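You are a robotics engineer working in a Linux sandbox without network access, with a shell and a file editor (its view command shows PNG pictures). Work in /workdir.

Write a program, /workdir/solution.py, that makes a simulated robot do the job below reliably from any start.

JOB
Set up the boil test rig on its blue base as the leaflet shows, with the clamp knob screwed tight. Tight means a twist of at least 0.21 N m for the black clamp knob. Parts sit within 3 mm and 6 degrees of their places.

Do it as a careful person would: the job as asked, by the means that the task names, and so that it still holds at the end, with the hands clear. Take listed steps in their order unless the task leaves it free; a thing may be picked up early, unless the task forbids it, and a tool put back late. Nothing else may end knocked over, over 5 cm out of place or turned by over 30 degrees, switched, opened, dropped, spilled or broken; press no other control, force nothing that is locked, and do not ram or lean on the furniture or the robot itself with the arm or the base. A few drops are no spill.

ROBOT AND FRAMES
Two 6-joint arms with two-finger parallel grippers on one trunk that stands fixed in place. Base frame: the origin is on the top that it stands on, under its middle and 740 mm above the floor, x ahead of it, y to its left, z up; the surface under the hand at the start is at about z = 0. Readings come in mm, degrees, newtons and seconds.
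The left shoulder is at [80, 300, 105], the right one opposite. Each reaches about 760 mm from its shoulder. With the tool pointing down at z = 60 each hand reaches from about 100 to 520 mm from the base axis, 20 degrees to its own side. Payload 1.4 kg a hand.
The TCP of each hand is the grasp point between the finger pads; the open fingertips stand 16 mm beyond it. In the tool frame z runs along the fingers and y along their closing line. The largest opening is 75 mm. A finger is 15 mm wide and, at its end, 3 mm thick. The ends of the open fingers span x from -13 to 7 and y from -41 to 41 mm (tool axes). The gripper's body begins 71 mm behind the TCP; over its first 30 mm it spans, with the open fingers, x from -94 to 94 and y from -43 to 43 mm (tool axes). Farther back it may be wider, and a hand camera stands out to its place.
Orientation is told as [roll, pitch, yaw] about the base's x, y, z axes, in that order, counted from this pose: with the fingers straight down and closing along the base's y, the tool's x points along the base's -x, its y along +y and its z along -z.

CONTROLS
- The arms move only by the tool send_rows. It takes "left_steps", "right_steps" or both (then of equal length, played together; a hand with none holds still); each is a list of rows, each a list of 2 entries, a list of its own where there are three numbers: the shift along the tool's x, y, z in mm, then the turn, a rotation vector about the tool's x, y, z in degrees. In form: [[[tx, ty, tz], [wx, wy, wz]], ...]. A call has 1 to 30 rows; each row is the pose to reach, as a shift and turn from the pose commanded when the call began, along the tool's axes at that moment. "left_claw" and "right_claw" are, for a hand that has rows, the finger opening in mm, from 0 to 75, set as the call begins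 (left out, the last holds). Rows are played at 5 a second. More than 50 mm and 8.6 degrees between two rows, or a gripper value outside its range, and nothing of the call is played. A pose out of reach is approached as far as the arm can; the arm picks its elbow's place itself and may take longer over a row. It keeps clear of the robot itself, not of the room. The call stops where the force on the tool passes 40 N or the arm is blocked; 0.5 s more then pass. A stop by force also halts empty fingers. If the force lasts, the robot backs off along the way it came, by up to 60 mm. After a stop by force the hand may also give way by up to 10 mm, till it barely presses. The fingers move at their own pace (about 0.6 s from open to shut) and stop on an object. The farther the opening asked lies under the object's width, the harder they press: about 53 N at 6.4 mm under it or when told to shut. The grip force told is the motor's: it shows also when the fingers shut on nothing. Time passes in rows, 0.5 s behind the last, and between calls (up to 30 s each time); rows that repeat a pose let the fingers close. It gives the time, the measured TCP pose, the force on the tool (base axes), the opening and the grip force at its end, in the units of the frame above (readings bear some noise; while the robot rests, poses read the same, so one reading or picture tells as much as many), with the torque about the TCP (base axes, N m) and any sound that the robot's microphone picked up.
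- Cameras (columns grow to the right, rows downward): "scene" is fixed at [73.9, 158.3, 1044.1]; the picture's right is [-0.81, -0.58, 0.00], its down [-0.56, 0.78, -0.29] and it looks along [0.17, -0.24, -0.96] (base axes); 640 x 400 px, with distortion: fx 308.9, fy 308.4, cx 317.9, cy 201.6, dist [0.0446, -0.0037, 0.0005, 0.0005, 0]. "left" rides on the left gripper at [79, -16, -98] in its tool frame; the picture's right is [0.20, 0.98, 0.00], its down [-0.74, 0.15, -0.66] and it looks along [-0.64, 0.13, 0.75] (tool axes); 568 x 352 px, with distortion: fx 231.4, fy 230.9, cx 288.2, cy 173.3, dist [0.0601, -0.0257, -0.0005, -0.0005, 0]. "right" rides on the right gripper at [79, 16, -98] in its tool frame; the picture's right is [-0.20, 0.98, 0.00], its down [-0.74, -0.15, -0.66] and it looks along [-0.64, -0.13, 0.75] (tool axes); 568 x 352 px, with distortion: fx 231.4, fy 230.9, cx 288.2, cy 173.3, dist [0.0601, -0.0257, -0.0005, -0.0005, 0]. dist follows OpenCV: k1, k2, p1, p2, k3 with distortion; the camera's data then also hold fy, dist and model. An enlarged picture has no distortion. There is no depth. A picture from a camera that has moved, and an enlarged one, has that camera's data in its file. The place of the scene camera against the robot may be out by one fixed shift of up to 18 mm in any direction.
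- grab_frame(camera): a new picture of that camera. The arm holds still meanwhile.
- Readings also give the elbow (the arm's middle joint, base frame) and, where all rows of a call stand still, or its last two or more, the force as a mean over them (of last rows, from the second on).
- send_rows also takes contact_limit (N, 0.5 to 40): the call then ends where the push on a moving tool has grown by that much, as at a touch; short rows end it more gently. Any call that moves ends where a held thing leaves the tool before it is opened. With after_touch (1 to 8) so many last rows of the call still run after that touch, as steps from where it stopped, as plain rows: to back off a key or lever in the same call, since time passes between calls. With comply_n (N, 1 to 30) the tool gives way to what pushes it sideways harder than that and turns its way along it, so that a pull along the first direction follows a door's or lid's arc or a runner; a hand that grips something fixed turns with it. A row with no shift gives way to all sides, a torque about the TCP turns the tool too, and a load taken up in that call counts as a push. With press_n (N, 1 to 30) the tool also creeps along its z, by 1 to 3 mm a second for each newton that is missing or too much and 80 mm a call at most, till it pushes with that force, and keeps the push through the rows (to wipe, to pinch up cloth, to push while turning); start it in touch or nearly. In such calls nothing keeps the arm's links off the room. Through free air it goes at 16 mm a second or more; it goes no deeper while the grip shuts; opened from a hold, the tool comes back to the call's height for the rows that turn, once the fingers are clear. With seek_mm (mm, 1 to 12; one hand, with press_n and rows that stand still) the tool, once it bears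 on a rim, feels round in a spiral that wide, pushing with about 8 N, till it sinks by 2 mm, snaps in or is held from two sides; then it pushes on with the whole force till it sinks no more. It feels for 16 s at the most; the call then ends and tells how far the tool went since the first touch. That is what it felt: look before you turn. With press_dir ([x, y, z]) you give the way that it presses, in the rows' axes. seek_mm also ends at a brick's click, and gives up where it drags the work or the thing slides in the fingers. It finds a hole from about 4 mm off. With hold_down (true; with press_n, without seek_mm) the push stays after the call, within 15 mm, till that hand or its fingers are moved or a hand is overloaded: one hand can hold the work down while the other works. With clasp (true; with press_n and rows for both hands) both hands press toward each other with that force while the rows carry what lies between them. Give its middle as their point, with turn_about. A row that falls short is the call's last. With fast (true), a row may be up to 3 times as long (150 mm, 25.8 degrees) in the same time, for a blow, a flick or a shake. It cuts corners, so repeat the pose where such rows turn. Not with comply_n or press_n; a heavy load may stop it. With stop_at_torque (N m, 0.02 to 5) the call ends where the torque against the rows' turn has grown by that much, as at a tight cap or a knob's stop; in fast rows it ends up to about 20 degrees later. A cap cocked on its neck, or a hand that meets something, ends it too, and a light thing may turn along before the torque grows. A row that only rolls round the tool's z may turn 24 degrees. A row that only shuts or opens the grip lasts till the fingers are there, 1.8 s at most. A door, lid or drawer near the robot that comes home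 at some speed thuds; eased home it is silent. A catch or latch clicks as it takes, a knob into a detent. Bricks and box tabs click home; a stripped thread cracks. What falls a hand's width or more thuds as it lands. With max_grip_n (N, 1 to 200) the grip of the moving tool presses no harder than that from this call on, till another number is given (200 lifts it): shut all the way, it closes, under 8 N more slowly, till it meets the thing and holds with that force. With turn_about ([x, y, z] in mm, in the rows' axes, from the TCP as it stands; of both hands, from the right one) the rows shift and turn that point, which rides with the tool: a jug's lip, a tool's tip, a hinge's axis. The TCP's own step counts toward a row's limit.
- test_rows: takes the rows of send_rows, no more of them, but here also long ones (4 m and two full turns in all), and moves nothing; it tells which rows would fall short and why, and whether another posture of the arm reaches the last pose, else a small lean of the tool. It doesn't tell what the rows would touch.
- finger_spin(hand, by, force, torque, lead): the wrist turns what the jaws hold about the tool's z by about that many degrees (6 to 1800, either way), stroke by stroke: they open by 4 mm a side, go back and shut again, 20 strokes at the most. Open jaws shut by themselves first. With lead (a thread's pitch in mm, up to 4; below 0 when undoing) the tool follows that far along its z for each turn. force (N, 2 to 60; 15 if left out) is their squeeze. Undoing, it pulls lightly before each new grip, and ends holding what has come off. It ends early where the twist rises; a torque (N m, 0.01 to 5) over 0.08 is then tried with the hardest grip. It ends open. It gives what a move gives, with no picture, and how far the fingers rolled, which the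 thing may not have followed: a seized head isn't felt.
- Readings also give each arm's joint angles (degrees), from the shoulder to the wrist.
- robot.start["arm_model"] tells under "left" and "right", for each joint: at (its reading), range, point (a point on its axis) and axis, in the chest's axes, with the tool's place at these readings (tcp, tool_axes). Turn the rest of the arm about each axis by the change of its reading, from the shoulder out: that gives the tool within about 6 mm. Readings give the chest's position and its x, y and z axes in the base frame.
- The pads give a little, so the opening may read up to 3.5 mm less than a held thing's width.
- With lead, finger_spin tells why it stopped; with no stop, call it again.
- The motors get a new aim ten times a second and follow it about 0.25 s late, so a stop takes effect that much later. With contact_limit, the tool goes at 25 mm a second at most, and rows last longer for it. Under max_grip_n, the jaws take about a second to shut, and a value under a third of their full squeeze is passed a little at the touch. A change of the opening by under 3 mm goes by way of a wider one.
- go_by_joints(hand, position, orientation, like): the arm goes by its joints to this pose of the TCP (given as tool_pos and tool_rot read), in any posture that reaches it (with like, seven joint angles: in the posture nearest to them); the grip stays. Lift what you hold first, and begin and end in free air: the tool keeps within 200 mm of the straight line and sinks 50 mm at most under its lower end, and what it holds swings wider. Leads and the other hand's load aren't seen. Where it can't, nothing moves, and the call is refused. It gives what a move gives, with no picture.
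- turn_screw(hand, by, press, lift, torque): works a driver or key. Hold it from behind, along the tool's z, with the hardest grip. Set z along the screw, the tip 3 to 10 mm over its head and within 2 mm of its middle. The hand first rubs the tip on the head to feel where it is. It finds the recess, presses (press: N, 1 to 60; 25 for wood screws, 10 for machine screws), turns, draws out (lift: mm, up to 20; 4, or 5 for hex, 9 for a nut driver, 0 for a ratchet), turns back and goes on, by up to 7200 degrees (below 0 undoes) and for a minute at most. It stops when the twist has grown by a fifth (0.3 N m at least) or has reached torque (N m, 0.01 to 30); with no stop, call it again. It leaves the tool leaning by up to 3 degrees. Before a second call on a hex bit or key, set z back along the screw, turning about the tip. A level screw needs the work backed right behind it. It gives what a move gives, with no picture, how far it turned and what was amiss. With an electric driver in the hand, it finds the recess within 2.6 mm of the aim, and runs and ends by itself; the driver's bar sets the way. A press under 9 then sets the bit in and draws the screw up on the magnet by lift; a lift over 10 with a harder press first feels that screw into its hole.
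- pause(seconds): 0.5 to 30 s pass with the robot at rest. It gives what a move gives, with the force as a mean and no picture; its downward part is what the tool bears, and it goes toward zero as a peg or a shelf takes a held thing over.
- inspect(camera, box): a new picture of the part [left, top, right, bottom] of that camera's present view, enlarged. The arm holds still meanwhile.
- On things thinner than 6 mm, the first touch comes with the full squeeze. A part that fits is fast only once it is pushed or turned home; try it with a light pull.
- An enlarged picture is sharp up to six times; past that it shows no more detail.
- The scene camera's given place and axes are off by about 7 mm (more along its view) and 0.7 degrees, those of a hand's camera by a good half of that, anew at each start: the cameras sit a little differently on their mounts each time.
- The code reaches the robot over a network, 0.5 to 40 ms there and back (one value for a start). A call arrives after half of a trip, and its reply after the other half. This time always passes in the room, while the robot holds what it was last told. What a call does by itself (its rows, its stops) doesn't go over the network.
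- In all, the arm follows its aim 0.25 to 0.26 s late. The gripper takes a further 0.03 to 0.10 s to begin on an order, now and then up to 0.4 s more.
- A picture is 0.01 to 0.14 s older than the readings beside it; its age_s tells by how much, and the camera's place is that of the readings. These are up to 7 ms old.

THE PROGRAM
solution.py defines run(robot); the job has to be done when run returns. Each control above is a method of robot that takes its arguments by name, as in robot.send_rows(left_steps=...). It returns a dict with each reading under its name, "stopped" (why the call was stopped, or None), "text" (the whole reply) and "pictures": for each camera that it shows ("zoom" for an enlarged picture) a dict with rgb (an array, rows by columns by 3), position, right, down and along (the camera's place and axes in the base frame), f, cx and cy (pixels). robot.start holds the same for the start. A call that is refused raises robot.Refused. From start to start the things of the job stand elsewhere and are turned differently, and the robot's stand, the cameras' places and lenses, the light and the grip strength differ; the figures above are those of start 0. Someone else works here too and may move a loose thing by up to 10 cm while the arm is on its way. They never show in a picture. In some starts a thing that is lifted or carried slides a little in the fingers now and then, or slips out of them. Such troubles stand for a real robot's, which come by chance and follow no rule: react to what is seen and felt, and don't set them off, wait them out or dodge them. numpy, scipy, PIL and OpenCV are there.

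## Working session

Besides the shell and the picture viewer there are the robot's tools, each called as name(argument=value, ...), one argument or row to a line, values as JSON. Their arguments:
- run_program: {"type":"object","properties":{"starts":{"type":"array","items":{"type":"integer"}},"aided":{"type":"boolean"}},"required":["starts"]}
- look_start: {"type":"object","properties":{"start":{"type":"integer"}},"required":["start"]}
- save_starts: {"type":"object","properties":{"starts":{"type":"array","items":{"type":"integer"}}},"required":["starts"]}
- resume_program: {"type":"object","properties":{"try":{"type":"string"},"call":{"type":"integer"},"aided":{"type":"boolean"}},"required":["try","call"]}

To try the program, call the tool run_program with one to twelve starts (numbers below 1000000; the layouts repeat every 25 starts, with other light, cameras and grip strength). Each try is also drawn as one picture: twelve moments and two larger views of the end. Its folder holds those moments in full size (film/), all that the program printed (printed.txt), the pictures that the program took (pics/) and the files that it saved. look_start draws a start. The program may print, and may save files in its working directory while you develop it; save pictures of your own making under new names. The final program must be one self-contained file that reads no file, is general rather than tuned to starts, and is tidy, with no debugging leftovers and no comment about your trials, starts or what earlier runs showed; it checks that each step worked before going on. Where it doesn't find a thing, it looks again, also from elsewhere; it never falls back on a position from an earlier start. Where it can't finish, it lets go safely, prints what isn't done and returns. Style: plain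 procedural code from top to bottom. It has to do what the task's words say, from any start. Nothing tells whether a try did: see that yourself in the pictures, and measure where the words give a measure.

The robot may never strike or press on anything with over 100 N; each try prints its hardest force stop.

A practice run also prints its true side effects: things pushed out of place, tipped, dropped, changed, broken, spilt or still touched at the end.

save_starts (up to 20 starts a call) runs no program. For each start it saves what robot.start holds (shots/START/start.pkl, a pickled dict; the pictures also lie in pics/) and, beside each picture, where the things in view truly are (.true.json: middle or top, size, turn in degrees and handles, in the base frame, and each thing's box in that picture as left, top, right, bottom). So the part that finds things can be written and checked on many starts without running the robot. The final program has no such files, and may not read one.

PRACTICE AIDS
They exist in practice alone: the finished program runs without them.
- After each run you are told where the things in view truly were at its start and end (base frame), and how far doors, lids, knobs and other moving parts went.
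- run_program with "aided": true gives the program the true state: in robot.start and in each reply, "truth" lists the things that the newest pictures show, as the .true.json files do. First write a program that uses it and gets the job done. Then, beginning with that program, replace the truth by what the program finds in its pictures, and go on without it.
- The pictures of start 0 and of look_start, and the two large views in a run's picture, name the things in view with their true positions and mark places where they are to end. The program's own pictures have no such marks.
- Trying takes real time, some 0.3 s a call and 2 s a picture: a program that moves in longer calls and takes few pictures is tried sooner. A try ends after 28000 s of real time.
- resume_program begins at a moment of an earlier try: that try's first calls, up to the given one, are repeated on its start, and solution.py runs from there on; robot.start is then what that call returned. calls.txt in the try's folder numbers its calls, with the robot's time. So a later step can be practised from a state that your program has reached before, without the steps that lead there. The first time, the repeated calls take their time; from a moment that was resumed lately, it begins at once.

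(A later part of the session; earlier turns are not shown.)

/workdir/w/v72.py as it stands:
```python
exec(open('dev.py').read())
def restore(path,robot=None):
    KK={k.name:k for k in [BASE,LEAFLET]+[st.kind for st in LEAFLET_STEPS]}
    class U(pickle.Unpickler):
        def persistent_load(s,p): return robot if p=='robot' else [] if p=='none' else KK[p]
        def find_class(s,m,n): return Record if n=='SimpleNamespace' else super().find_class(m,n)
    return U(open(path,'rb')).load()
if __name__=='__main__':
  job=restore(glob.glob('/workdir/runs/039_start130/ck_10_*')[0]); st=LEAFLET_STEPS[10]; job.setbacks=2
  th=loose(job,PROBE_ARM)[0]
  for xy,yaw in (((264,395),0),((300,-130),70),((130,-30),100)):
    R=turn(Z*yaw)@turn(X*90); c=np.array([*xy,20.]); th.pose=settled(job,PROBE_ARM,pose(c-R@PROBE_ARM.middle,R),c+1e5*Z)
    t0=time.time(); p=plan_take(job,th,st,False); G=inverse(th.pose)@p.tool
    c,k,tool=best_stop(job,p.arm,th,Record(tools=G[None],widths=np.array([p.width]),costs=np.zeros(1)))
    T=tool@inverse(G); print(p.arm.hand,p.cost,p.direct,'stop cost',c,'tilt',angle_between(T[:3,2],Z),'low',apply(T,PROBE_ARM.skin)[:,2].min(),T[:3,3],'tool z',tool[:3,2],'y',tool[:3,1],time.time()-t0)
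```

```bash
cd /workdir && sed -n 305,382p src/j_hand.py; cat src/z_run.py
```

```text
    relax(job, arm)
    thing = arm.load
    thing.pose, thing.held, arm.load = tool_pose(job, arm) @ arm.hold, False, None
    set_claw(job, arm, arm.grip_width + RELEASE_GAP)


def set_down(job, arm, tool):
    """Put what the hand holds on the bench, with the tool at about that pose."""
    clear = over(arm.load, tool @ arm.hold, tool)
    travel(job, arm, solve_joints(arm.foot, clear))
    try:
        lower(job, arm, tool, (20, 9, 5, 2, -1, -3, -5), 2, 3.0)
        let_go(job, arm)
        set_claw(job, arm, arm.grip_width + TAKE_GAP)
    finally:
        lift(job, arm, clear)


# ---------------------------------------------------------------- seating a part

def as_seated(job, step, T):
    """Of the poses that are just like T for the step's part, the one that is turned most like its seat."""
    poses = T @ step.kind.same
    return poses[(poses[:, :3, :3] * seat_of(job, step)[:3, :3]).sum((1, 2)).argmax()]


def at_seat(job, step, T):
    """Is the step's part, at this pose, on its way in?"""
    off = inverse(seat_of(job, step)) @ as_seated(job, step, T)
    return norm(off[:2, 3]) < 7 and -5 < off[2, 3] < step.entry + 6 and angle_between(off[:3, 2], Z) < 12


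def misfit(job, step, T):
    """How badly the step's part sits at this pose; up to 1 is good, and 1.35 about the most that will do."""
    seat = receiver(job, step).pose @ step.seat
    point = {POT_RING: 90 * X, PROBE_ARM: 90 * X, SCREEN: SCREEN.foot}.get(step.kind, step.kind.middle)
    height, tilt = apply(inverse(seat), T[:3, 3])[2], angle_between(T[:3, 2], seat[:3, 2])
    from_place, from_best = (norm((apply(T, point) - apply(goal, point))[:2])
                             for goal in (place_of(job, step), seat_of(job, step)))
    aside = min(from_place, from_best + 1)
    proud = height if step.kind is KNOB else abs(height)
    return max(proud / (3.2 if step.kind is PROBE_ARM else 2.2), tilt / 4.5, aside / 2.2)


def put_in(job, arm, step, viewers, drop):
    """Line up what the hand holds by the pictures and lower it; where it is held up, look again and try once more."""
    planned, track = seat_of(job, step) @ inverse(arm.hold), hold_track(arm)
    height = pinch_height(job, arm) - apply(planned, PINCH)[2]
    halts = step.entry + np.array([15, 8, 5.5]) if height > step.entry + 10 else [min(height + 3, step.entry + 5.5)] * 2
    for attempt in range(3):
        for number, rise in enumerate(halts):
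            now = tool_pose(job, arm) @ arm.hold
            points = np.vstack([box_around(step.kind, now, 8),
                                box_around(step.kind, shifted(now, -min(rise + 8, 30) * Z), 14)])
            pics = watch_rig(job, viewers, points, number == 0)
            track = watch_hold(job, arm, track, pics)
            review(job, pics, [receiver(job, step)])
            goal = seat_of(job, step) @ inverse(arm.hold)
            if max(np.divide(gap(goal, planned), (12, 8))) > 1:
                raise Trouble(f"the {step.kind.name} has slid in the fingers")
            glide(job, arm, shifted(goal, rise * Z), 6.0)
            check_hold(job, arm)
        rises = [rise for rise in step.entry + np.r_[3, 0.5, -2, -4.5, -8:-200:-9] if drop + 1.5 < rise < halts[-1]]
        rises += [drop] if drop else [0, -1.5, -2.5, -3.5]
        left = lower(job, arm, goal, rises, step.entry - 3, 5.0 + attempt)
        foot = apply(arm.hold, step.kind.foot)
        astray = norm((apply(tool_pose(job, arm), foot) - apply(goal, foot))[:2]) > 5
        if left < drop + 2.5 or (attempt and left < step.entry - 12 and not astray):
            return left
        relax(job, arm)
        if astray:
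            break
        halts = [min(left + 7, step.entry + 5.5)] * 2
        glide(job, arm, shifted(goal, halts[0] * Z), 6.0)
    raise Trouble(f"the {step.kind.name} stopped {left:.0f} mm short of its seat")


def check_seat(job, step, thing, viewers):


def run(robot):
    job = new_job(robot)
    try:
        get_ready(job)
        for step in LEAFLET_STEPS:
            mount(job, step)
    except Exception as trouble:
        print("Stopping:", trouble)
    withdraw(job)
    undone = [f"mount the {step.kind.name}" for step in LEAFLET_STEPS[len(job.mounted):]]
    undone += [] if job.tight else ["tighten the knob"]
    print("Not done: " + ", ".join(undone) if undone else "The rig is set up and its knob is tight.")
```

```bash
cd /workdir && cat src/i_plan.py
```

```text
# ---------------------------------------------------------------- choosing holds
# A part is taken and set down along an upright line. Where no one hold serves both its place and its seat, it is
# set down on the bench another way round and taken again; where that won't do, it is passed to the other hand.

LEANS = np.arange(-180, 180, 7.5)
TAKE_GAP, RELEASE_GAP = 13.0, 6.0
BENCH_RISES = np.array([45.0, 25, 12, 0])
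REGRIP_COST = 4.0
PASS_COST = 18.0
BACKED_OFF = pose((0, 0, -50))


def holds_of(arm, kind):
    """All ways to hold a kind: the tool's pose in the part's frame, the width between the pads, and a cost."""
    if arm.hand not in kind.holds:
        found = []
        for point, way, width, merit in kind.grips:
            axes = way @ np.array([tool_axes(0, lean) for lean in LEANS])
            tools = pose(point - axes @ PINCH, axes)
            fingers, palm = (clearance(apply(tools, balls[:, :3]), balls[:, 3], stacked(kind.blocks), 8)
                             for balls in hand_balls(arm, width + 4))
            found += [(tool, width, -merit) for tool in tools[(fingers > 0.3) & (palm > 6)]]
        kind.holds[arm.hand] = Record(**dict(zip(("tools", "widths", "costs"), map(np.array, zip(*found)))))
    return kind.holds[arm.hand]


def upward(tools):
    """The way that is nearest to straight up and lies along the pads."""
    closing = tools[..., :3, 1]
    return unit(Z - closing[..., 2:] * closing)


def strain(arm, q, width, spread, stacks):
    """How awkward and how tight these postures are: nothing at best, endless where they cannot be had.

    The stacks are what lies under the hand, what the open hand must keep clear of, and what the shut fingers must.
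    """
    (fingers, palm), shut = hand_balls(arm, min(width + spread, WIDEST)), hand_balls(arm, width)[0]
    under, around = (arm_clearance(arm, q, [fingers, palm + [0, 0, 0, 2]], stack, enough)
                     for stack, enough in zip(stacks, (3, 6)))
    around = np.minimum(around, 2 * clearance(apply(chain(arm.foot, q)[-1], shut[:, :3]), shut[:, 3], stacks[2], 3) + 1)
    room = room_of(arm, q)
    cost = (np.interp(room, (0.5, 4, 8, 16), (9, 3, 1, 0)) + np.interp(under, (-1, 1, 3), (6, 0.8, 0))
            + np.interp(around, (-3, 0, 2, 6), (24, 6, 1.5, 0)) + np.interp(wrist_reach(q), (80, 170), (1.5, 0))
            + np.interp(np.abs(q[:, 4]), (45, 75), (0, 1.5)))
    return np.where((room > 0.5) & (under > -1) & (around > -3), cost, np.inf)


def ways_at(job, arm, thing, holds, T, rises=BENCH_RISES, spread=TAKE_GAP, drop=0, slant=0.5, stroke=0):
    """For each hold, the best way to have the thing at T or a pose just like it: cost, tool pose, rise left over.

    A round thing may be asked to turn clockwise from there by so many degrees of stroke.
    """
    other = other_arm(job, arm)
    around = obstacles(job, thing) + arm_blocks(other, other.home, NARROW)
    itself = moved(T, thing.kind.blocks) if spread == TAKE_GAP else []
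    stacks = stacked(supports(job)), stacked(around + itself), stacked(around)
    tools = T @ thing.kind.same[:, None] @ holds.tools
    costs, left = np.full(tools.shape[:2], np.inf), np.zeros(tools.shape[:2])
    upright = (np.abs(tools[..., 2, 1]) < slant) & (tools[..., 2, 2] < 0.1)
    for width in np.unique(holds.widths):
        i, k = np.nonzero(upright & (holds.widths == width))
        q = solve_joints(arm.foot, shifted(tools[i, k, None], rises[:, None] * upward(tools[i, k, None])))
        camera = apply(tools[i, k], arm.given_mount[:3, 3])[:, 2]
        near = (joint_room(q[:, rises >= drop]) > 0.5).all(1) & (camera + drop > 20)
        if near.any():
            i, k, q = i[near], k[near], q[near]
            along = strain(arm, q.reshape(-1, 6), width, spread, stacks).reshape(len(q), -1)
            worst = np.maximum.accumulate(along, 1) + np.where(rises <= drop, 0.08 * rises.clip(0), np.inf)
            lean = np.degrees(np.arctan2(-tools[i, k, 2, 0], -tools[i, k, 2, 2]))
            costs[i, k] = worst.min(1) + np.abs(lean - 22) / 60 + 3 * np.abs(tools[i, k, 2, 1])
            left[i, k] = rises[worst.argmin(1)]
    costs = np.max([np.roll(costs, k, 0) for k in range(1 + stroke * ROUND // 360)], 0)
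    best = costs.argmin(0), np.arange(len(holds.widths))
    return Record(costs=costs[best], tools=tools[best], left=left[best])


def receiver(job, step):
    return next(thing for thing in job.things if thing.seated and thing.kind is step.onto)


def place_of(job, step):
    """Where the step's part belongs for now; till it is clamped, the pot ring droops with all that it bears."""
    if step.kind not in (POT, LID, BUNG):
        return job.base.pose @ step.place
    level = job.base.pose @ PLACES[POT_RING]
    ring = next(thing for thing in job.mounted if thing.kind is POT_RING)
    droop = rotvec_of((inverse(level) @ ring.pose)[:3, :3]) * Y
    return level @ pose(R=turn(droop)) @ inverse(PLACES[POT_RING]) @ step.place


def seat_of(job, step):
    """Where the step's part goes in the thing that takes it; within its play there, toward its true place."""
    on, place = receiver(job, step).pose @ step.seat, place_of(job, step)
    way = (place[:3, 3] - on[:3, 3]) * [1, 1, 0]
    return pose(on[:3, 3] + unit(way) * min(norm(way), 0.6), place[:3, :3])


def ways_to_seat(job, arm, thing, holds, step):
    """As ways_at, along the whole way in.

    A hold far to the side of what goes in is of no use here, and one that hides the thermometer's tip is poor.
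    """
    rises = np.unique(np.r_[0:step.drop + 1:4, 8:step.entry + 10:16, step.entry + 26])[::-1].astype(float)
    ways = ways_at(job, arm, thing, holds, seat_of(job, step), rises, RELEASE_GAP, step.drop)
    ways.costs[np.linalg.norm(apply(holds.tools, PINCH)[:, :2], axis=1) > 60] = np.inf
    if step.kind is THERMOMETER:
        ways.costs += 6 * blocked(THERMOMETER.foot, apply(holds.tools, arm.given_mount[:3, 3]), THERMOMETER.blocks[1:])
    return ways


def free_places(job, thing, turns):
    """The thing in these turns on level bench, at a few spots that have room around them."""
    kind, stack, spots = thing.kind, stacked(obstacles(job, thing)), bench_spots(job)
    room = clearance(spots[:, None], [0.0], stack, kind.radius + 45)
    liking = room - np.abs(spots[:, 0] - 270) / 5 - np.abs(spots[:, 1]) / 8
    liking += job.dice.uniform(0, 6 * job.setbacks, len(spots)) - 100 * (np.abs(beyond(job, spots, BOARD).max(1)) < 25)
    places = []
    for _ in range(8):
        spot = spots[liking.argmax()]
        liking -= 1000 * (np.linalg.norm(spots - spot, axis=1) < 100)
        poses = settled(job, kind, pose(spot - turns @ kind.middle, turns), spot + 1e5 * Z)
        skins = apply(poses, kind.skin)
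        places += list(poses[(np.ptp(ground_height(job, skins), axis=1) < 0.5)
                             & (clearance(skins, [0.0], stack, 20) > 14)])
    return places


def rate_stops(job, thing, onward):
    """Poses at which to let the thing go on the bench, each with what it costs to go on from there, cheapest first.

    Unless it is flat, it may be let go a little tilted, to tip into its rest.
    """
    kind, stops = thing.kind, []
    turns = kind.lies[::4][kind.lies[::4, 2, 2] > (0.9 if kind in FLAT else -0.1)]
    axes = [heading(h) for h in range(0, 360, 30 if len(kind.same) >= ROUND else 90)]
    for T in free_places(job, thing, turns) if kind is not SCREEN else []:
        cost = np.inf
        for arm, costs in onward.items():
            holds = holds_of(arm, kind)
            cost = min(cost, (ways_at(job, arm, thing, holds, T, slant=0.1).costs + holds.costs + costs).min())
        cost = REGRIP_COST + min(cost, 25 + abs(T[1, 3]) / 100 + job.dice.uniform(0, 3))
        stops.append((cost, T))
        if kind not in FLAT:
            tilted = np.array([T @ pose(R=turn(axis * 12)) for axis in axes if abs(T[2, :3] @ axis) < 0.1])
            stops += [(cost + 1.5, S) for S in settled(job, kind, tilted, T[:3, 3] + 1e5 * Z)]
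    return sorted(stops, key=lambda stop: stop[0])


def best_stop(job, arm, thing, holds, limit=np.inf):
    """The cheapest of the rated stops that one of the holds can reach, if under the limit: cost, hold and tool pose."""
    best = limit, None, None
    for cost, T in job.stops:
        if cost + holds.costs.min(initial=np.inf) < best[0]:
            ways = ways_at(job, arm, thing, holds, T, slant=0.1)
            totals = cost + holds.costs + ways.costs
            if totals.min() < best[0]:
                best = totals.min(), totals.argmin(), ways.tools[totals.argmin()]
    return best


def grip_balls(arm, width):
    """The hand's balls, with the fingers both shut to that width and open around it."""
    return np.vstack([hand_balls(arm, width)[0], *hand_balls(arm, min(width + TAKE_GAP, WIDEST))]).astype(np.float32)


def second_holds(job, giver, kind, held, width, onward):
    """Holds for the other hand beside the giver's, cheapest first: cost, pose in the giver's tool frame, width.

    One from above will do even where it doesn't serve the seat, since it can set the part upright on the bench.
    """
    taker = other_arm(job, giver)
    holds, giving, found = holds_of(taker, kind), grip_balls(giver, width), []
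    upright = (np.abs(holds.tools[:, 2, 1]) < 0.1) & (holds.tools[:, 2, 2] < -0.8)
    costs = holds.costs + np.minimum(onward[taker], np.where(upright, 2.5 * REGRIP_COST, np.inf))
    for k in np.argsort(costs)[:min(np.isfinite(costs).sum(), 1200 // len(kind.same))]:
        tools, balls = inverse(held) @ kind.same @ holds.tools[k], grip_balls(taker, holds.widths[k])
        gaps = ball_gap(apply(tools, balls[:, :3]), balls[:, 3], giving)
        found += [(costs[k] + np.interp(apart, (4, 12), (6, 0)), tool, holds.widths[k])
                  for tool, apart in zip(tools, gaps) if apart > 4]
    return sorted(found, key=lambda entry: entry[0])


def ease_in_air(job, arm, tools):
    """Which of the tool poses the arm can have and back off from, with both postures and a cost for each of these."""
    q = solve_joints(arm.foot, tools[:, None] @ [np.eye(4), BACKED_OFF])
    able = np.flatnonzero((joint_room(q).min(1) > 12) & (wrist_reach(q).min(1) > 130))
    flat, stack = q[able].reshape(-1, 6), stacked([OVER_LOOSE_PARTS, *obstacles(job)])
    room = np.minimum(arm_clearance(arm, flat, hand_balls(arm, WIDEST), stack, 30) - MARGIN, room_of(arm, flat))
    costs = np.interp(room, (4, 16), (4, 0), left=np.inf) + np.interp(np.abs(flat[:, 4]), (35, 70), (0, 3))
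    costs = costs.reshape(-1, 2).max(1) + np.interp(tools[able, 2, 2], (-0.5, 0.5), (0, 3))
    return able[costs < np.inf], q[able[costs < np.inf]], costs[costs < np.inf]


def plan_pass(job, giver, kind, held, width, onward):
    """How to pass on a part so held, low and aside from the rig: the giver's posture, and the other hand's hold."""
    taker, best = other_arm(job, giver), Record(cost=np.inf)
    turns = Rotation.from_quat(job.dice.normal(size=(12000, 4))).as_matrix()
    tools = pose(job.dice.uniform((180, -260, 120), (440, 260, 340), (len(turns), 3)), turns)
    able, giving, costs = ease_in_air(job, giver, tools)
    from_rig = np.linalg.norm((tools[able, :3, 3] - job.base.pose[:3, 3])[:, :2], axis=1)
    costs += np.interp(from_rig, (80, 200), (5, 0)) + tools[able, 2, 3] / 100
    for cost, beside, grip in second_holds(job, giver, kind, held, width, onward)[:12]:
        both, taking, more = ease_in_air(job, taker, tools[able] @ beside)
        totals = cost + costs[both] + more
        for k in np.argsort(totals)[:8]:
            pair = (giver, giving[both[k]]), (taker, taking[k])
            apart = [arm_clearance(arm, q, hand_balls(arm, WIDEST), stacked(arm_blocks(other, at[0])[4:]), MARGIN)
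                     for (arm, q), (other, at) in (pair, pair[::-1])]
            if totals[k] < best.cost and np.min(apart) >= MARGIN:
                best = Record(arm=taker, posture=giving[both[k], 0], beside=beside, width=grip, cost=totals[k])
    return best


def onward_costs(job, thing, step):
    """For each arm, what each of its holds costs at the step's seat."""
    return {arm: ways_to_seat(job, arm, thing, holds_of(arm, thing.kind), step).costs for arm in job.arms.values()}


def plan_take(job, thing, step, in_place):
    """The arm, the tool's pose and the width with which to take the thing, and the route by which it goes on.

    In place, it is at its seat already and only has to be set right.
    """
    options, onward, best = [], onward_costs(job, thing, step), Record(cost=np.inf)
    for arm in job.arms.values():
        holds = holds_of(arm, thing.kind)
        taking = ways_at(job, arm, thing, holds, thing.pose)
        taking.costs += job.dice.uniform(0, min(job.setbacks, 5) / 2, len(taking.costs))
        eyes = apply(taking.tools, arm.given_mount[:3, 3]) + 20 * Z
        taking.costs += 3 * blocked(apply(thing.pose, thing.kind.middle), eyes, obstacles(job, thing))
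        able = np.isfinite(taking.costs)
        usable = Record(tools=holds.tools[able], widths=holds.widths[able], costs=(holds.costs + taking.costs)[able])
        options.append((arm, taking.tools[able], usable))
        for tool, width, cost in zip(taking.tools[able], usable.widths, usable.costs + (0 if in_place else onward[arm][able])):
            if cost < best.cost:
                best = Record(arm=arm, tool=tool, width=width, cost=cost, route="seat")
    job.stops = rate_stops(job, thing, onward) if best.cost > 2.5 * REGRIP_COST and not in_place else []
    for arm, tools, holds in options:
        cost, k, _ = best_stop(job, arm, thing, holds, best.cost)
        if k is not None:
            best = Record(arm=arm, tool=tools[k], width=holds.widths[k], cost=cost, route="bench")
    for arm, tools, holds in options:
        for k in np.argsort(holds.costs)[:12:3]:
            if PASS_COST + holds.costs[k] + 8 < best.cost and not in_place:
                passing = plan_pass(job, arm, thing.kind, holds.tools[k], holds.widths[k], onward)
                cost = PASS_COST + holds.costs[k] + passing.cost / 2
                if cost < best.cost:
                    best = Record(arm=arm, tool=tools[k], width=holds.widths[k], cost=cost, route="hand")
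    best.stops, best.in_place = job.stops, in_place
    return best
```

```bash
cd /workdir && cat src/f_motion.py; cat exp/e20.py; cat w/ed.py
```

```text
# ---------------------------------------------------------------- moving the arms
# The readings are off by what calibration finds: the joints' offsets and their sag, a shift and tilt of the whole
# arm, and the camera's seat. Plans are made in true postures and turned into read ones to be played.

OFFSETS, SAG, FOOT_SEAT, CAMERA_SEAT = slice(0, 6), slice(6, 12), slice(12, 18), slice(18, 24)
USUAL_ERROR = np.array([0.0] * 6 + [0, 0.04, 0.12, 0.3, 0.65, 0] + [0.0] * 12)
ERROR_SPREAD = np.array([0.4, 0.6, 0.8, 3.5, 2, 3] + [0.001, 0.03, 0.05, 0.2, 0.3, 0.001]
                        + [20, 12, 8, 1, 1.5, 1] + [4.0] * 3 + [0.4] * 3)
JOINT_PLAY = np.array([0, 0.16, 0, 0, 0.12, 0])
STICTION = np.array([0.05, 0.12, 0.14, 0.65, 0.5, 0.5])
NARROW = 10.0


def joint_errors(error, q):
    frames = chain(np.eye(4), q)
    screws = joint_screws(frames)
    load = weight_torques(frames, screws)
    in_joints = error[OFFSETS] + error[SAG] * load + JOINT_PLAY * np.tanh(load / 0.05)
    return in_joints + np.linalg.inv(screws) @ error[FOOT_SEAT]


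def true_tool(arm, error, q):
    return chain(arm.foot, q + joint_errors(error, q))[-1]


def read_joints(job, arm):
    return joint_reading(arm.hand, job.reading)


def tool_pose(job, arm):
    return true_tool(arm, arm.error, read_joints(job, arm))


def posture(job, arm):
    q = read_joints(job, arm)
    return q + joint_errors(arm.error, q)


def as_read(arm, q):
    """The readings at which the arm truly has these postures."""
    goal = chain(arm.foot, q)[-1]
    read = solve_joints(arm.foot @ nudge(arm.error[FOOT_SEAT], np.zeros(3)), goal) - arm.error[OFFSETS]
    for _ in range(3):
        read = np.clip(read, LOWEST - 4, HIGHEST + 4)
        read = solve_joints(arm.foot, goal @ inverse(true_tool(arm, arm.error, read)) @ chain(arm.foot, read)[-1])
    return np.clip(read, LOWEST - 4, HIGHEST + 4)


def room_of(arm, q):
    """The joint room of postures, true and as read; less near the robot itself and where the arm fell short."""
    read = as_read(arm, q)
    room = np.min([joint_room(q), joint_room(read),
                   np.interp(own_clearance(arm, q), (-20, -4, 4, 26), (-9, 0, 1.3, 16))]
                  + [(sweep(q, barred) - 35) / 4 for barred in arm.barred], 0)
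    return np.where(sweep(read + joint_errors(arm.error, read), q) < 2, room, -9)


def opening_of(job, arm):
    return job.reading[arm.hand + "_grip_width"]


def rest(job, seconds=0.5):
    job.reading, job.at_rest = job.robot.pause(seconds=seconds), True


def play(job, arm, aims, claw=None):
    """Send the joints through the aims; tells whether they got through without a stop."""
    options = {} if claw is None else {arm.hand + "_claw": float(np.clip(claw, 0, WIDEST))}
    aims, arm.meant, job.at_rest = np.clip(aims, LOWEST - 1.5, HIGHEST + 1.5), None, False
    aims = np.vstack([np.linspace(arm.aim, aims[0], 2 + int(sweep(arm.aim, aims[0]) / 25))[1:-1], aims])
    for first in range(0, len(aims), 30):
        part = aims[first:first + 30]
        poses = chain(FOOT[arm.hand], np.vstack([arm.aim, part]))[-1]
        rows = [[step[:3, 3].tolist(), rotvec_of(step[:3, :3]).tolist()] for step in inverse(poses[0]) @ poses[1:]]
        job.reading = job.robot.send_rows(**{arm.hand + "_steps": rows}, **options)
        job.stopped = job.reading["stopped"]
        if job.stopped or "short by" in job.reading["text"]:
            rest(job)
            arm.aim, arm.way, arm.slack = read_joints(job, arm), np.zeros(6), np.zeros(6)
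            arm.barred += [] if job.stopped else [posture(job, arm)]
            return False
        arm.aim = part[-1]
    return True


def paced(arm, postures, mm, degrees):
    """Pick aims from a fine run of postures: gently at its ends, slowly where the readings' error changes fast."""
    q = as_read(arm, postures)
    poses = chain(np.eye(4), q)[-1]
    turns = np.linalg.norm(rotvec_of(poses[1:, :3, :3] @ np.swapaxes(poses[:-1, :3, :3], 1, 2)), axis=1)
    shifts = np.linalg.norm(np.diff(poses[:, :3, 3], axis=0), axis=1)
    joints, errors = (np.abs(np.diff(values, axis=0)).max(1) for values in (q, postures - q))
    cost = np.cumsum(np.max([shifts / mm, turns / degrees, joints / 9, np.minimum(errors, 1) / 0.6], 0))
    shares = np.cumsum([0.45] + [1.0] * math.ceil(cost[-1] - 0.8) + [0.35])
    return q[[*np.minimum(np.searchsorted(cost, shares / shares[-1] * cost[-1]) + 1, len(q) - 1)[:-1], -1]]


def tool_groups(arm, opening):
    """The balls that ride on the tool, with those of what it holds."""
    load = [np.insert(apply(arm.hold, arm.load.kind.skin), 3, 3.0, axis=1)] if arm.load else []
    return hand_balls(arm, opening) + load


def present_blocks(job, arm):
    return arm_blocks(arm, posture(job, arm), opening_of(job, arm))


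def transit_stack(job, arm):
    other = other_arm(job, arm)
    load = moved(tool_pose(job, other) @ other.hold, other.load.kind.blocks) if other.load else []
    return stacked(supports(job) + obstacles(job) + present_blocks(job, other) + load)


def anchor(job, arm):
    """Rows only add up, so the robot's aim can stray from the one kept here; this sets it anew."""
    T = chain(FOOT[arm.hand], arm.aim)[-1]
    angles = Rotation.from_matrix(T[:3, :3] @ TOOL_DOWN).as_euler("xyz", degrees=True)
    try:
        job.reading = job.robot.go_by_joints(hand=arm.hand, position=T[:3, 3].tolist(), orientation=angles.tolist(),
                                             like=job.reading[arm.hand + "_joint angles"])
    except job.robot.Refused:
        arm.aim = read_joints(job, arm)


def forget(job, thing, place, news):
    """Unless a hand has it, the thing is gone; the search for it is to begin at this place."""
    if not thing.held:
        job.things.remove(thing)
        job.last_place = place
    raise Trouble(f"the {thing.kind.name} {news}")


def check_hold(job, arm):
    if arm.load and (opening_of(job, arm) < max(arm.held_width - 3, 0.3) or "left the tool" in str(job.stopped)):
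        thing, arm.load.held, arm.load = arm.load, False, None
        forget(job, thing, apply(tool_pose(job, arm), PINCH) * (1, 1, 0), "slipped out of the fingers")


def travel(job, arm, goal, claw=None):
    """Go to a posture through free air, above all that may lie loose."""
    groups = tool_groups(arm, max(opening_of(job, arm), claw or 0))
    route = find_path(job, arm, posture(job, arm), goal, groups, transit_stack(job, arm))
    fine = np.vstack([np.linspace(a, b, 3 + int(sweep(a, b) / 2)) for a, b in zip(route, route[1:])])
    aims = paced(arm, fine, *((30, 6) if arm.load else (40, 7.2)))
    done = play(job, arm, np.vstack([aims, aims[-1]]), claw)
    check_hold(job, arm)
    if not done or sweep(read_joints(job, arm), aims[-1]) > 45:
        arm.aim = read_joints(job, arm)
        raise Trouble(f"the {arm.hand} arm did not get through")
    arm.way = np.clip((route[-1] - route[-2]) / (2 * STICTION), -1, 1)
    if sweep(read_joints(job, arm), arm.aim) > 7.5:
        anchor(job, arm)


def go_home(job, arm):
    if sweep(posture(job, arm), arm.home) > 40:
        travel(job, arm, arm.home)


def follow(job, arm, path):
    """Move the aim as the joints change along a run of true postures.

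    It keeps its lead over the arm, and leaps the stiction of a joint that turns back.
    """
    aims, aim = [], arm.aim
    for change in np.diff(as_read(arm, path), axis=0):
        way = np.clip(arm.way + change / (0.5 * STICTION), -1, 1)
        aim, arm.way = aim + change + STICTION * (way - arm.way), way
        aims.append(aim)
    return play(job, arm, np.array(aims))


def trace(job, arm, poses):
    """Move the tool as from the first of these poses through the others, wherever it is held to now."""
    return follow(job, arm, solve_joints(arm.foot, np.array(poses)))


def glide(job, arm, T, step=20.0):
    """Steer the tool straight to a true pose, by at most so many millimetres a row.

    Only a part of the last glide's miss is made good, or the soft joints would hunt. A wrist joint that would turn back
    by only a little stays put; the three big joints then bring the pinch, or the foot of what is held, to its place.
    """
    now, point = tool_pose(job, arm), apply(arm.hold, arm.load.kind.foot) if arm.load else PINCH
    if arm.meant is not None:
        now = between(now, true_tool(arm, arm.error, arm.meant), 0.35)
    shares = np.linspace(0, 1, 1 + max(1, math.ceil(max(np.divide(gap(now, T), (step, min(step / 2.5, 5)))))))
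    path = solve_joints(arm.foot, np.array([between(now, T, share) for share in shares]))
    move = path[-1] - path[0]
    spared = np.where((move * arm.way <= 0) & (np.abs(move) < 1.1 * STICTION) & (np.arange(6) > 2), -move, 0)
    slopes = (apply(chain(arm.foot, path[-1] + 0.01 * np.eye(6))[-1], point) - apply(T, point)).T / 0.01
    spared[:3] = -np.linalg.solve(slopes[:, :3], slopes @ spared)
    path += shares[:, None] * spared
    done = follow(job, arm, np.vstack([path, path[-1], path[-1]]))
    arm.meant = as_read(arm, path[-1]) if done else None
    return done


def relax(job, arm):
    """Bring the aim back to the lead that it had in free air, so that the hand presses on nothing."""
    play(job, arm, (read_joints(job, arm) + arm.slack)[None])


def set_claw(job, arm, opening):
    play(job, arm, np.array([arm.aim] * 2), opening)
class Reached(Exception): pass
def seat_of(job,step): return job.base.pose@step.place
def seat(job,arm,step,tool,drop): raise Reached
_pass_on=pass_on
def pass_on(job,giver,plan):
    print(f"{job.reading['time']:.0f} s pass {giver.load.kind.name} to {plan.arm.hand[0]} w{plan.width} cost {plan.cost:.1f} call {job.robot.calls}",end=' '); _pass_on(job,giver,plan)
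    print('ok, hold off',np.round(nudge_of(inverse(plan.arm.hold)@inverse(plan.beside)@giver.hold,plan.arm.load.kind.middle),1),plan.arm.tries_left)
def lay(job,arm,R):
    job.stops=[(0.,T) for T in free_places(job,arm.load,spin(Z,np.arange(0,360,45.))@R)]; put_aside(job,arm)
def sabotage(job,step,tilt):
    R=turn(X*tilt)
    for _ in range(6):
        try:
            if not holders(job): fetch(job,step)
            arm=holders(job)[0]; on={}
            for a in job.arms.values():
                t=R@holds_of(a,step.kind).tools[:,:3,:3]; on[a]=np.where((np.abs(t[:,2,1])<.1)&(t[:,2,2]<-.85),-20,np.inf)
            plan=plan_pass(job,arm,step.kind,inverse(arm.hold),arm.grip_width,on)
            if plan.cost==np.inf: raise Trouble('no pass')
            pass_on(job,arm,plan); break
        except Trouble as t: print(t)
    lay(job,holders(job)[0],R)
def run2(robot):
    job=new_job(robot); get_ready(job); job.wide_views.clear(); checkpoint(job,0)
    todo=[[(10,90),(0,180),(5,180)],[(8,180),(10,270),(3,180)]][int(job.base.pose[1,3]>50)]
    for i,tilt in todo:
        st=LEAFLET_STEPS[i]; job.setbacks=0
        try:
            sabotage(job,st,tilt); print('-- laid wrong'); mount(job,st)
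        except Reached: builtins.print('RIGHTED',st.kind.name,job.reading['time']); lay(job,holders(job)[0],np.eye(3))
        except Trouble as t: builtins.print('FAILED',st.kind.name,t); withdraw(job)
    withdraw(job)
def sub(f,a,b):
    f=[p for p in __import__('glob').glob('/workdir/src/%s_*.py'%f)][0] if len(f)==1 else f
    s=open(f).read(); assert a in s,(f,a); open(f,'w').write(s.replace(a,b,1))
def cut(f,a,b,new):
    """replace from the start of a up to the start of b (b None: to the end)"""
    f=[p for p in __import__('glob').glob('/workdir/src/%s_*.py'%f)][0] if len(f)==1 else f
    s=open(f).read(); i=s.index(a); j=len(s) if b is None else s.index(b,i+1); open(f,'w').write(s[:i]+new+s[j:])
```

```bash
cd /workdir && cat w/v59.py; echo ------; cat w/v73.py; echo -----; ls runs | tail -5; nproc
```

```text
exec(open('dev.py').read())
XS=pickle.load(open('errs.pkl','rb'))
def base_of(s):
    for k in range(s%25,30,25):
      for f in glob.glob(f'/workdir/shots/{k}/pics/000_*.true.json'):
        for t in json.load(open(f))['things']:
            if t['name']=='blue rig base': return pose((*t['centre'][:2],9))
    for k in range(s%25,30,25):
      for f in glob.glob(f'/workdir/shots/{k}/pics/000_*.true.json'):
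        for t in json.load(open(f))['things']:
            if t['name']=='boil test rig board': return pose((t['centre'][0]-30,t['centre'][1],9))
    c=min((t['centre'] for t in truth(s) if t['kind']=='draft screen'),key=lambda c:c[1]); return pose((c[0]-111,c[1]-175,9))
LEAF={s:(T[1,3]-base_of(s)[1,3]) for s,T in pickle.load(open('leaf.pkl','rb')).items()}
def layout(s):
    job=new_job(Fake(s)); B=base_of(s); job.base=new_thing(job,BASE,B); job.bench=B; job.leaflet=new_thing(job,LEAFLET,B@pose((205,LEAF.get(s,-30),-9)))
    for i,a in enumerate(job.arms.values()): a.error=XS[(2*s+i)%6]
    park_arms(job) if 'park_arms' in globals() else 0
    for t in truth(s):
        k=K[t['kind']]
        if k is SCREEN: continue
        R=turn(Z*t['yaw'])@turn(X*(0 if t['tilt']<45 else t['tilt']))
        T=settled(job,k,pose(t['centre']-R@k.middle,R),t['centre']+1e5*Z); new_thing(job,k,T)
    for T in HOLDERS: new_thing(job,SCREEN,B@T)
    return job
def safe(job,t,st):
    if len(loose(job,st.kind))<2: return 0
    try: return plan_take(job,t,st,False).cost
    except Trouble: return 99
def lean_of(T): return math.degrees(math.atan2(-T[2,0],-T[2,2]))
if __name__=='__main__':
  for s in map(int,sys.argv[1:]):
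    job=layout(s); out=[]
    for st in LEAFLET_STEPS:
        th=loose(job,st.kind); t0=time.time()
        if not th: th=[new_thing(job,st.kind,pose((200,0,50)))]; out.append(st.kind.name[:5]+' ?')
        else:
          try:
            th.sort(key=lambda t:safe(job,t,st)); p=plan_take(job,th[0],st,False); G=inverse(th[0].pose)@p.tool
            w=ways_to_seat(job,p.arm,th[0],Record(tools=G[None],widths=np.array([p.width])),st)
            if st.kind in (SCREEN,THERMOMETER) or p.cost>9: out.append('%s %s%.0f/%.0f(%.0f)%s'%(st.kind.name[:5],p.arm.hand[0],lean_of(p.tool),p.cost,w.costs[0],'' if p.direct else ' V'))
          except Trouble as e: out.append(st.kind.name[:5]+' NONE(%.0fs)'%(time.time()-t0))
        th[0].pose=seat_of(job,st); th[0].seated=True; job.mounted.append(th[0])
    print(s,job.base.pose[:2,3].astype(int),'|'.join(out),flush=True)
------
exec(open('v72.py').read().split("if __name__")[0])
KS={'tile':(0,180),'burner':(1,180),'simmer':(3,180),'ring':(5,180),'pot':(7,180),'lid':(8,180),'probe':(10,90),'probe2':(10,180),'thermo':(12,180),'bung':(9,180),'knob':(11,180)}
s=sys.argv[1]
for name in sys.argv[2:]:
  i,tilt=KS[name]; job=restore(glob.glob(f'/workdir/runs/039_start{s}/ck_{i}_*')[0]); st=LEAFLET_STEPS[i]; job.setbacks=1; kd=st.kind
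  th=loose(job,kd)[0]; rng=np.random.default_rng(i)
  for rep in range(2):
    spots=bench_spots(job); spots=spots[(clearance(spots[:,None],[0.],stacked(obstacles(job,th)),90)>kd.radius+10)&(np.abs(spots[:,0]-300)<160)&(np.abs(spots[:,1])<420)]
    c=spots[rng.integers(len(spots))]; R=turn(Z*rng.uniform(0,360))@turn(X*tilt); th.pose=settled(job,kd,pose(c-R@kd.middle,R),c+1e5*Z)
    t0=time.time(); p=plan_take(job,th,st,False); print(name,c[:2],'%.1f'%p.cost,'%.0fs'%(time.time()-t0),end=' ')
    if p.cost<np.inf:
      print(p.arm.hand,p.route,p.width,end=' ')
      if p.route=='hand':
        t0=time.time(); on=onward_costs(job,th,st); G=inverse(th.pose)@p.tool; m=plan_pass(job,p.arm,kd,G,p.width,on); T=chain(p.arm.foot,m.posture)[-1]
        w=ways_to_seat(job,m.arm,th,Record(tools=(G@m.beside)[None],widths=np.array([m.width])),st).costs[0]
        print('pass %.1f w%d seat %.1f'%(m.cost,m.width,w),T[:3,3].round(),T[:3,2],(T@m.beside)[:3,2],'%.0fs'%(time.time()-t0),end='')
    print(flush=True)
-----
040_start174
041_start0
041_start2
041_start21
041_start3
2
```

```bash
cd /workdir && for d in runs/041*/*/ runs/041*; do [ -f $d/printed.txt ] && echo "== $d" && cut -c1-200 $d/printed.txt | grep -v '^ ' | head -70; done 2>/dev/null | head -220
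```

```text
== runs/041_start0
RIGHTED probe arm 422.9
RIGHTED heat tile 603.0
RIGHTED pot ring 943.9
== runs/041_start2
FAILED lid the right arm did not get through
RIGHTED probe arm 371.1
RIGHTED simmer ring 555.2
== runs/041_start21
RIGHTED probe arm 344.5
GAVE UP no free way for the right arm
== runs/041_start3
RIGHTED lid 352.6
GAVE UP no free way for the right arm
```

```bash
cd /workdir && ls runs/041_start0 | head -20; cat exp/log.py exp/wrap.py | head -120; cat w/show.py; cat w/v72.py
```

```text
calls.txt
ck_0_112.pkl
film
film.png
log_000.pkl
log_001.pkl
log_002.pkl
log_003.pkl
out.txt
pics
printed.txt
solution.py

# ---- development logging (not part of the final program)
import pickle, time, traceback, os, sys, builtins
np.set_printoptions(precision=2,suppress=True,linewidth=200)
LOG=[]; COUNT=[0]; OUT=open('out.txt','w',buffering=1)
def print(*a,**k): builtins.print(*a,file=OUT,**k); OUT.flush()
def flush():
    pickle.dump(LOG,open('log_%03d.pkl'%((COUNT[0]-1)//200),'wb')); LOG.clear()
def keep(tag,**kw):
    LOG.append(dict(tag=tag,**kw)); COUNT[0]+=1
    if len(LOG)==200: flush()
def pack(pic):
    p={k:v for k,v in pic.items() if k in('f','centre','size','pose','joints')}
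    p['jpg']=cv2.imencode('.jpg',pic['rgb'],[cv2.IMWRITE_JPEG_QUALITY,93,cv2.IMWRITE_JPEG_SAMPLING_FACTOR,cv2.IMWRITE_JPEG_SAMPLING_FACTOR_444])[1]; p['hand']=pic['arm'].hand
    return p
def state(job):
    return dict(time=job.reading['time'],things=[(t.kind.name,t.pose,t.held,t.seated) for t in job.things],bench=job.bench,setbacks=job.setbacks,
      arms={h:dict(error=a.error,given_mount=a.given_mount,tool=tool_pose(job,a),opening=opening_of(job,a),hold=a.hold,aim=a.aim,home=a.home,foot=a.foot,load=a.load and job.things.index(a.load)) for h,a in job.arms.items()})
def slim(r): return {k:v for k,v in r.items() if k not in('text','pictures')}
_look=look
def look(job,arm,*a,**k):
    p=_look(job,arm,*a,**k); p['n']=COUNT[0]; keep('pic',by=sys._getframe(1).f_code.co_name,pic=pack(p),state=state(job),reading=slim(job.reading),call=job.robot.calls); return p
_play=play
def play(job,arm,aims,*a,**k):
    done=_play(job,arm,aims,*a,**k); f=sys._getframe(1); by=[]
    while f and len(by)<4: by.append(f.f_code.co_name); f=f.f_back
    keep('play',by=by,hand=arm.hand,aims=aims,args=a,kw=k,reading=slim(job.reading),text=' '.join(x for x in job.reading['text'].split('\n') if x.startswith('heard')),tool=tool_pose(job,arm),call=job.robot.calls)
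    if not done: print('  STOP',job.reading['time'],by[:3],job.stopped)
    return done
def save():
    print('cpu %.0f'%time.process_time())
    if LOG: flush()
import types
class Counted:
    def __init__(s,robot): s.robot,s.calls,s.start,s.Refused=robot,0,robot.start,robot.Refused
    def __getattr__(s,name):
        def call(**k):
            s.calls+=1; r=getattr(s.robot,name)(**k)
            if name=='send_rows' and (r['stopped'] or 'short by' in r['text']) or name=='go_by_joints' or 'heard' in r['text']:
                keep('said',call=s.calls,name=name,time=r.get('time'),text=' | '.join(x for x in r['text'].split('\n') if not x.startswith(('left_','right_','chest','time','left joints','right joints'))))
            return r
        return call
_KINDS={k.name:k for k in [BASE,LEAFLET]+[st.kind for st in LEAFLET_STEPS]}
def checkpoint(job,name):
    class P(pickle.Pickler):
        def persistent_id(s,o):
            if o is job.robot: return 'robot'
            if o is job.wide_views: return 'none'
            if isinstance(o,Record) and _KINDS.get(getattr(o,'name',None)) is o: return o.name
        def reducer_override(s,o):
            return (types.SimpleNamespace,(),o.__dict__) if isinstance(o,Record) else NotImplemented
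    job.stops=[]; job.reading=slim(job.reading)
    with open(f'ck_{name}_{job.robot.calls}.pkl','wb') as f: P(f).dump(job)
def restore(robot,path):
    class U(pickle.Unpickler):
        def persistent_load(s,p): return robot if p=='robot' else [] if p=='none' else _KINDS[p]
        def find_class(s,m,n): return Record if n=='SimpleNamespace' else super().find_class(m,n)
    job=U(open(path,'rb')).load()
    for t in job.things: t.__dict__.setdefault('belief',0)
    return job

_refit=refit
def refit(track,sights,mm,count=400,tries=1):
    before=track.pose; ok=_refit(track,sights,mm,count,tries); by=sys._getframe(1).f_code.co_name
    kind=next((k.name for k in [BASE]+[st.kind for st in LEAFLET_STEPS] if k.shape is track.shape),None)
    tag={'first_sight':'take','watch_hold':'hold','check_seat':'seated','watch_knob':'knob'}.get(by,by)
    if kind: keep(tag,n=sights[0][0]['n'],ns=[s[0]['n'] for s in sights],kind=kind,before=before,pose=track.pose,share=track.share,in_view=track.in_view,tries=tries)
    if tag=='seated': SEATED.append(track)
    if by=='trim' and tries>20: print('   wide trim %.2f'%track.share,np.round(nudge_of(inverse(before)@track.pose,np.array([*POST,80])),1))
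    return ok
SEATED=[]
_trim=trim
def trim(job,arm,pics,things):
    _trim(job,arm,pics,things); keep('trim',n=pics[0]['n'],hand=arm.hand,share=arm.rig.share,in_view=arm.rig.in_view,off=nudge_of(FOOT[arm.hand]@inverse(arm.foot),apply(job.base.pose,(0,0,80))))
_take=take
def take(job,thing,plan):
    print(f"{job.reading['time']:.0f} s {thing.kind.name} {plan.arm.hand[0]} {plan.cost:.1f} {'' if plan.route=='seat' else plan.route} ",end=''); keep('grip',kind=thing.kind.name,width=plan.width,state=state(job)); ok=_take(job,thing,plan); ok or print("  ! lies otherwise"); return ok
_put_in=put_in
def put_in(job,arm,step,viewers,drop):
    left=_put_in(job,arm,step,viewers,drop); print(f"   left {left:.1f}/{drop:.0f} {len(viewers)}",end=''); return left
_lower=lower
def lower(job,arm,T,rises,steer,push=5.0):
    left=_lower(job,arm,T,rises,steer,push); keep('lower',left=left,rises=np.round(rises,1),off=apply(tool_pose(job,arm)@arm.hold,arm.load.kind.foot)-apply(T@arm.hold,arm.load.kind.foot))
    if left>max(min(rises),0)+2.5: print(f'   held up at {left:.1f}',end='')
    return left
_misfit=misfit
def misfit(job,step,T):
    m=_misfit(job,step,T); t=max(SEATED[-2:],key=lambda t:t.share)
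    print(f"   seen {t.share:.2f} {t.in_view:.2f} misfit {m:.1f}",np.round(nudge_of(inverse(job.base.pose@step.place)@T,step.kind.middle),1)[:5 if len(step.kind.same)>=ROUND else 6]); return m
_plan_strokes=plan_strokes
def plan_strokes(job,knob):
    p=_plan_strokes(job,knob); print(f"{job.reading['time']:.0f} s strokes of {p.stroke} {p.arm.hand} cost {p.cost:.1f}"); return p
TW=[]
_twist_felt=twist_felt
def twist_felt(job,arm,axis):
    t=_twist_felt(job,arm,axis); TW.append(t); keep('twist',felt=t,off=apply(tool_pose(job,arm),PINCH)-axis); return t
_turn_once=turn_once
def turn_once(job,plan,axis,leap):
    TW.clear(); a,firm=_turn_once(job,plan,axis,leap); keep('sway',sways=plan.sways[::15].copy())
    if firm or a<plan.stroke: print('   firm' if firm else '   cut',a,np.round(TW[-7:],2),'z %.1f'%apply(inverse(job.base.pose),axis)[2])
    return a,firm
def _said(s,*a): Exception.__init__(s,*a); builtins.print('  !',end=' ',file=OUT) if sys._getframe(1).f_code.co_name not in('find_path','take_view') else 0
Trouble.__init__=_said
def run(robot):
    try: run2(Counted(robot))
    except Trouble as t: builtins.print('GAVE UP',t)
    except Exception: builtins.print(''.join(traceback.format_exc().splitlines(True)[-7:]))
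    finally: save()
exec(open('dev.py').read())
def dump(L,a,b,plays=True):
    for i in range(a,min(b,len(L))):
        e=L[i]; t=e['tag']
        if t=='play' and plays:
            h=e['hand']; r=e['reading']; print(i,'%.1f'%r['time'],'/'.join(e['by'][:2]),h[0],len(e['aims']),'p',np.round(apply(e['tool'],PINCH),1),'F',r[h+'_wrist_force'],'w',r[h+'_grip_width'],r[h+'_grip_force'],(r['stopped'] or '')[:50],' '.join(x for x in e['text'].split('\n') if x.startswith('heard')))
        elif t not in('play','pic'):
            d={k:(np.round(v,2) if isinstance(v,(float,np.floating)) else v) for k,v in e.items() if k not in('state','tag','pose','before','rig','goal','force','stopped')}
            if 'before' in e: d['moved']=nudge_of(inverse(e['before'])@e['pose'],np.zeros(3))
            print(i,t,' '.join(f'{k}={v}' for k,v in d.items()))
def pics(L,idx,cols=3,scale=1,extra=True):
    ims=[]
    for i in idx:
        e=L[i]; p=L[e['n']] if 'n' in e else e; pic=unpack(p); items=[]; back=inverse(pic['pose'])
        if e['tag']=='hold': items=[(K[e['kind']].shape,back@p['state']['arms'][pic['hand']]['tool']@e['pose'])]
        elif e['tag']=='rig':
            D=e['pose']@inverse(p['state']['things'][0][1]); items=[(K[n].shape,back@D@T) for n,T,h,sd in p['state']['things'] if sd and n!='leaflet']
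        elif 'kind' in e: items=[(K[e['kind']].shape,back@e['pose'])]
        elif extra: items=[(K[n].shape,back@T) for n,T,h,sd in p['state']['things'] if not h and n!='leaflet']
        ims.append(overlay(pic,items,scale,count=int(500*scale),text=f"{i} {e['tag']} {e.get('share',0):.2f}"))
    sheet(ims,cols)
def find(L,tag,**k): return [i for i,e in enumerate(L) if e['tag']==tag and all(e.get(a)==b for a,b in k.items())]
if __name__=='__main__' and len(sys.argv)>3:
    L=load(int(sys.argv[1]),int(sys.argv[2]))
    if sys.argv[3]=='d': dump(L,int(sys.argv[4]),int(sys.argv[5]))
    if sys.argv[3]=='t':
        ts=[i for i,e in enumerate(L) if 'reading' in e and float(sys.argv[4])<=e['reading']['time']<=float(sys.argv[5])]; dump(L,ts[0],ts[-1]+2,len(sys.argv)<7)
    if sys.argv[3]=='p': pics(L,[int(x) for x in sys.argv[4:]])
exec(open('dev.py').read())
def restore(path,robot=None):
    KK={k.name:k for k in [BASE,LEAFLET]+[st.kind for st in LEAFLET_STEPS]}
    class U(pickle.Unpickler):
        def persistent_load(s,p): return robot if p=='robot' else [] if p=='none' else KK[p]
        def find_class(s,m,n): return Record if n=='SimpleNamespace' else super().find_class(m,n)
    return U(open(path,'rb')).load()
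if __name__=='__main__':
  job=restore(glob.glob('/workdir/runs/039_start130/ck_10_*')[0]); st=LEAFLET_STEPS[10]; job.setbacks=2
  th=loose(job,PROBE_ARM)[0]
  for xy,yaw in (((264,395),0),((300,-130),70),((130,-30),100)):
    R=turn(Z*yaw)@turn(X*90); c=np.array([*xy,20.]); th.pose=settled(job,PROBE_ARM,pose(c-R@PROBE_ARM.middle,R),c+1e5*Z)
    t0=time.time(); p=plan_take(job,th,st,False); G=inverse(th.pose)@p.tool
    c,k,tool=best_stop(job,p.arm,th,Record(tools=G[None],widths=np.array([p.width]),costs=np.zeros(1)))
    T=tool@inverse(G); print(p.arm.hand,p.cost,p.direct,'stop cost',c,'tilt',angle_between(T[:3,2],Z),'low',apply(T,PROBE_ARM.skin)[:,2].min(),T[:3,3],'tool z',tool[:3,2],'y',tool[:3,1],time.time()-t0)
```

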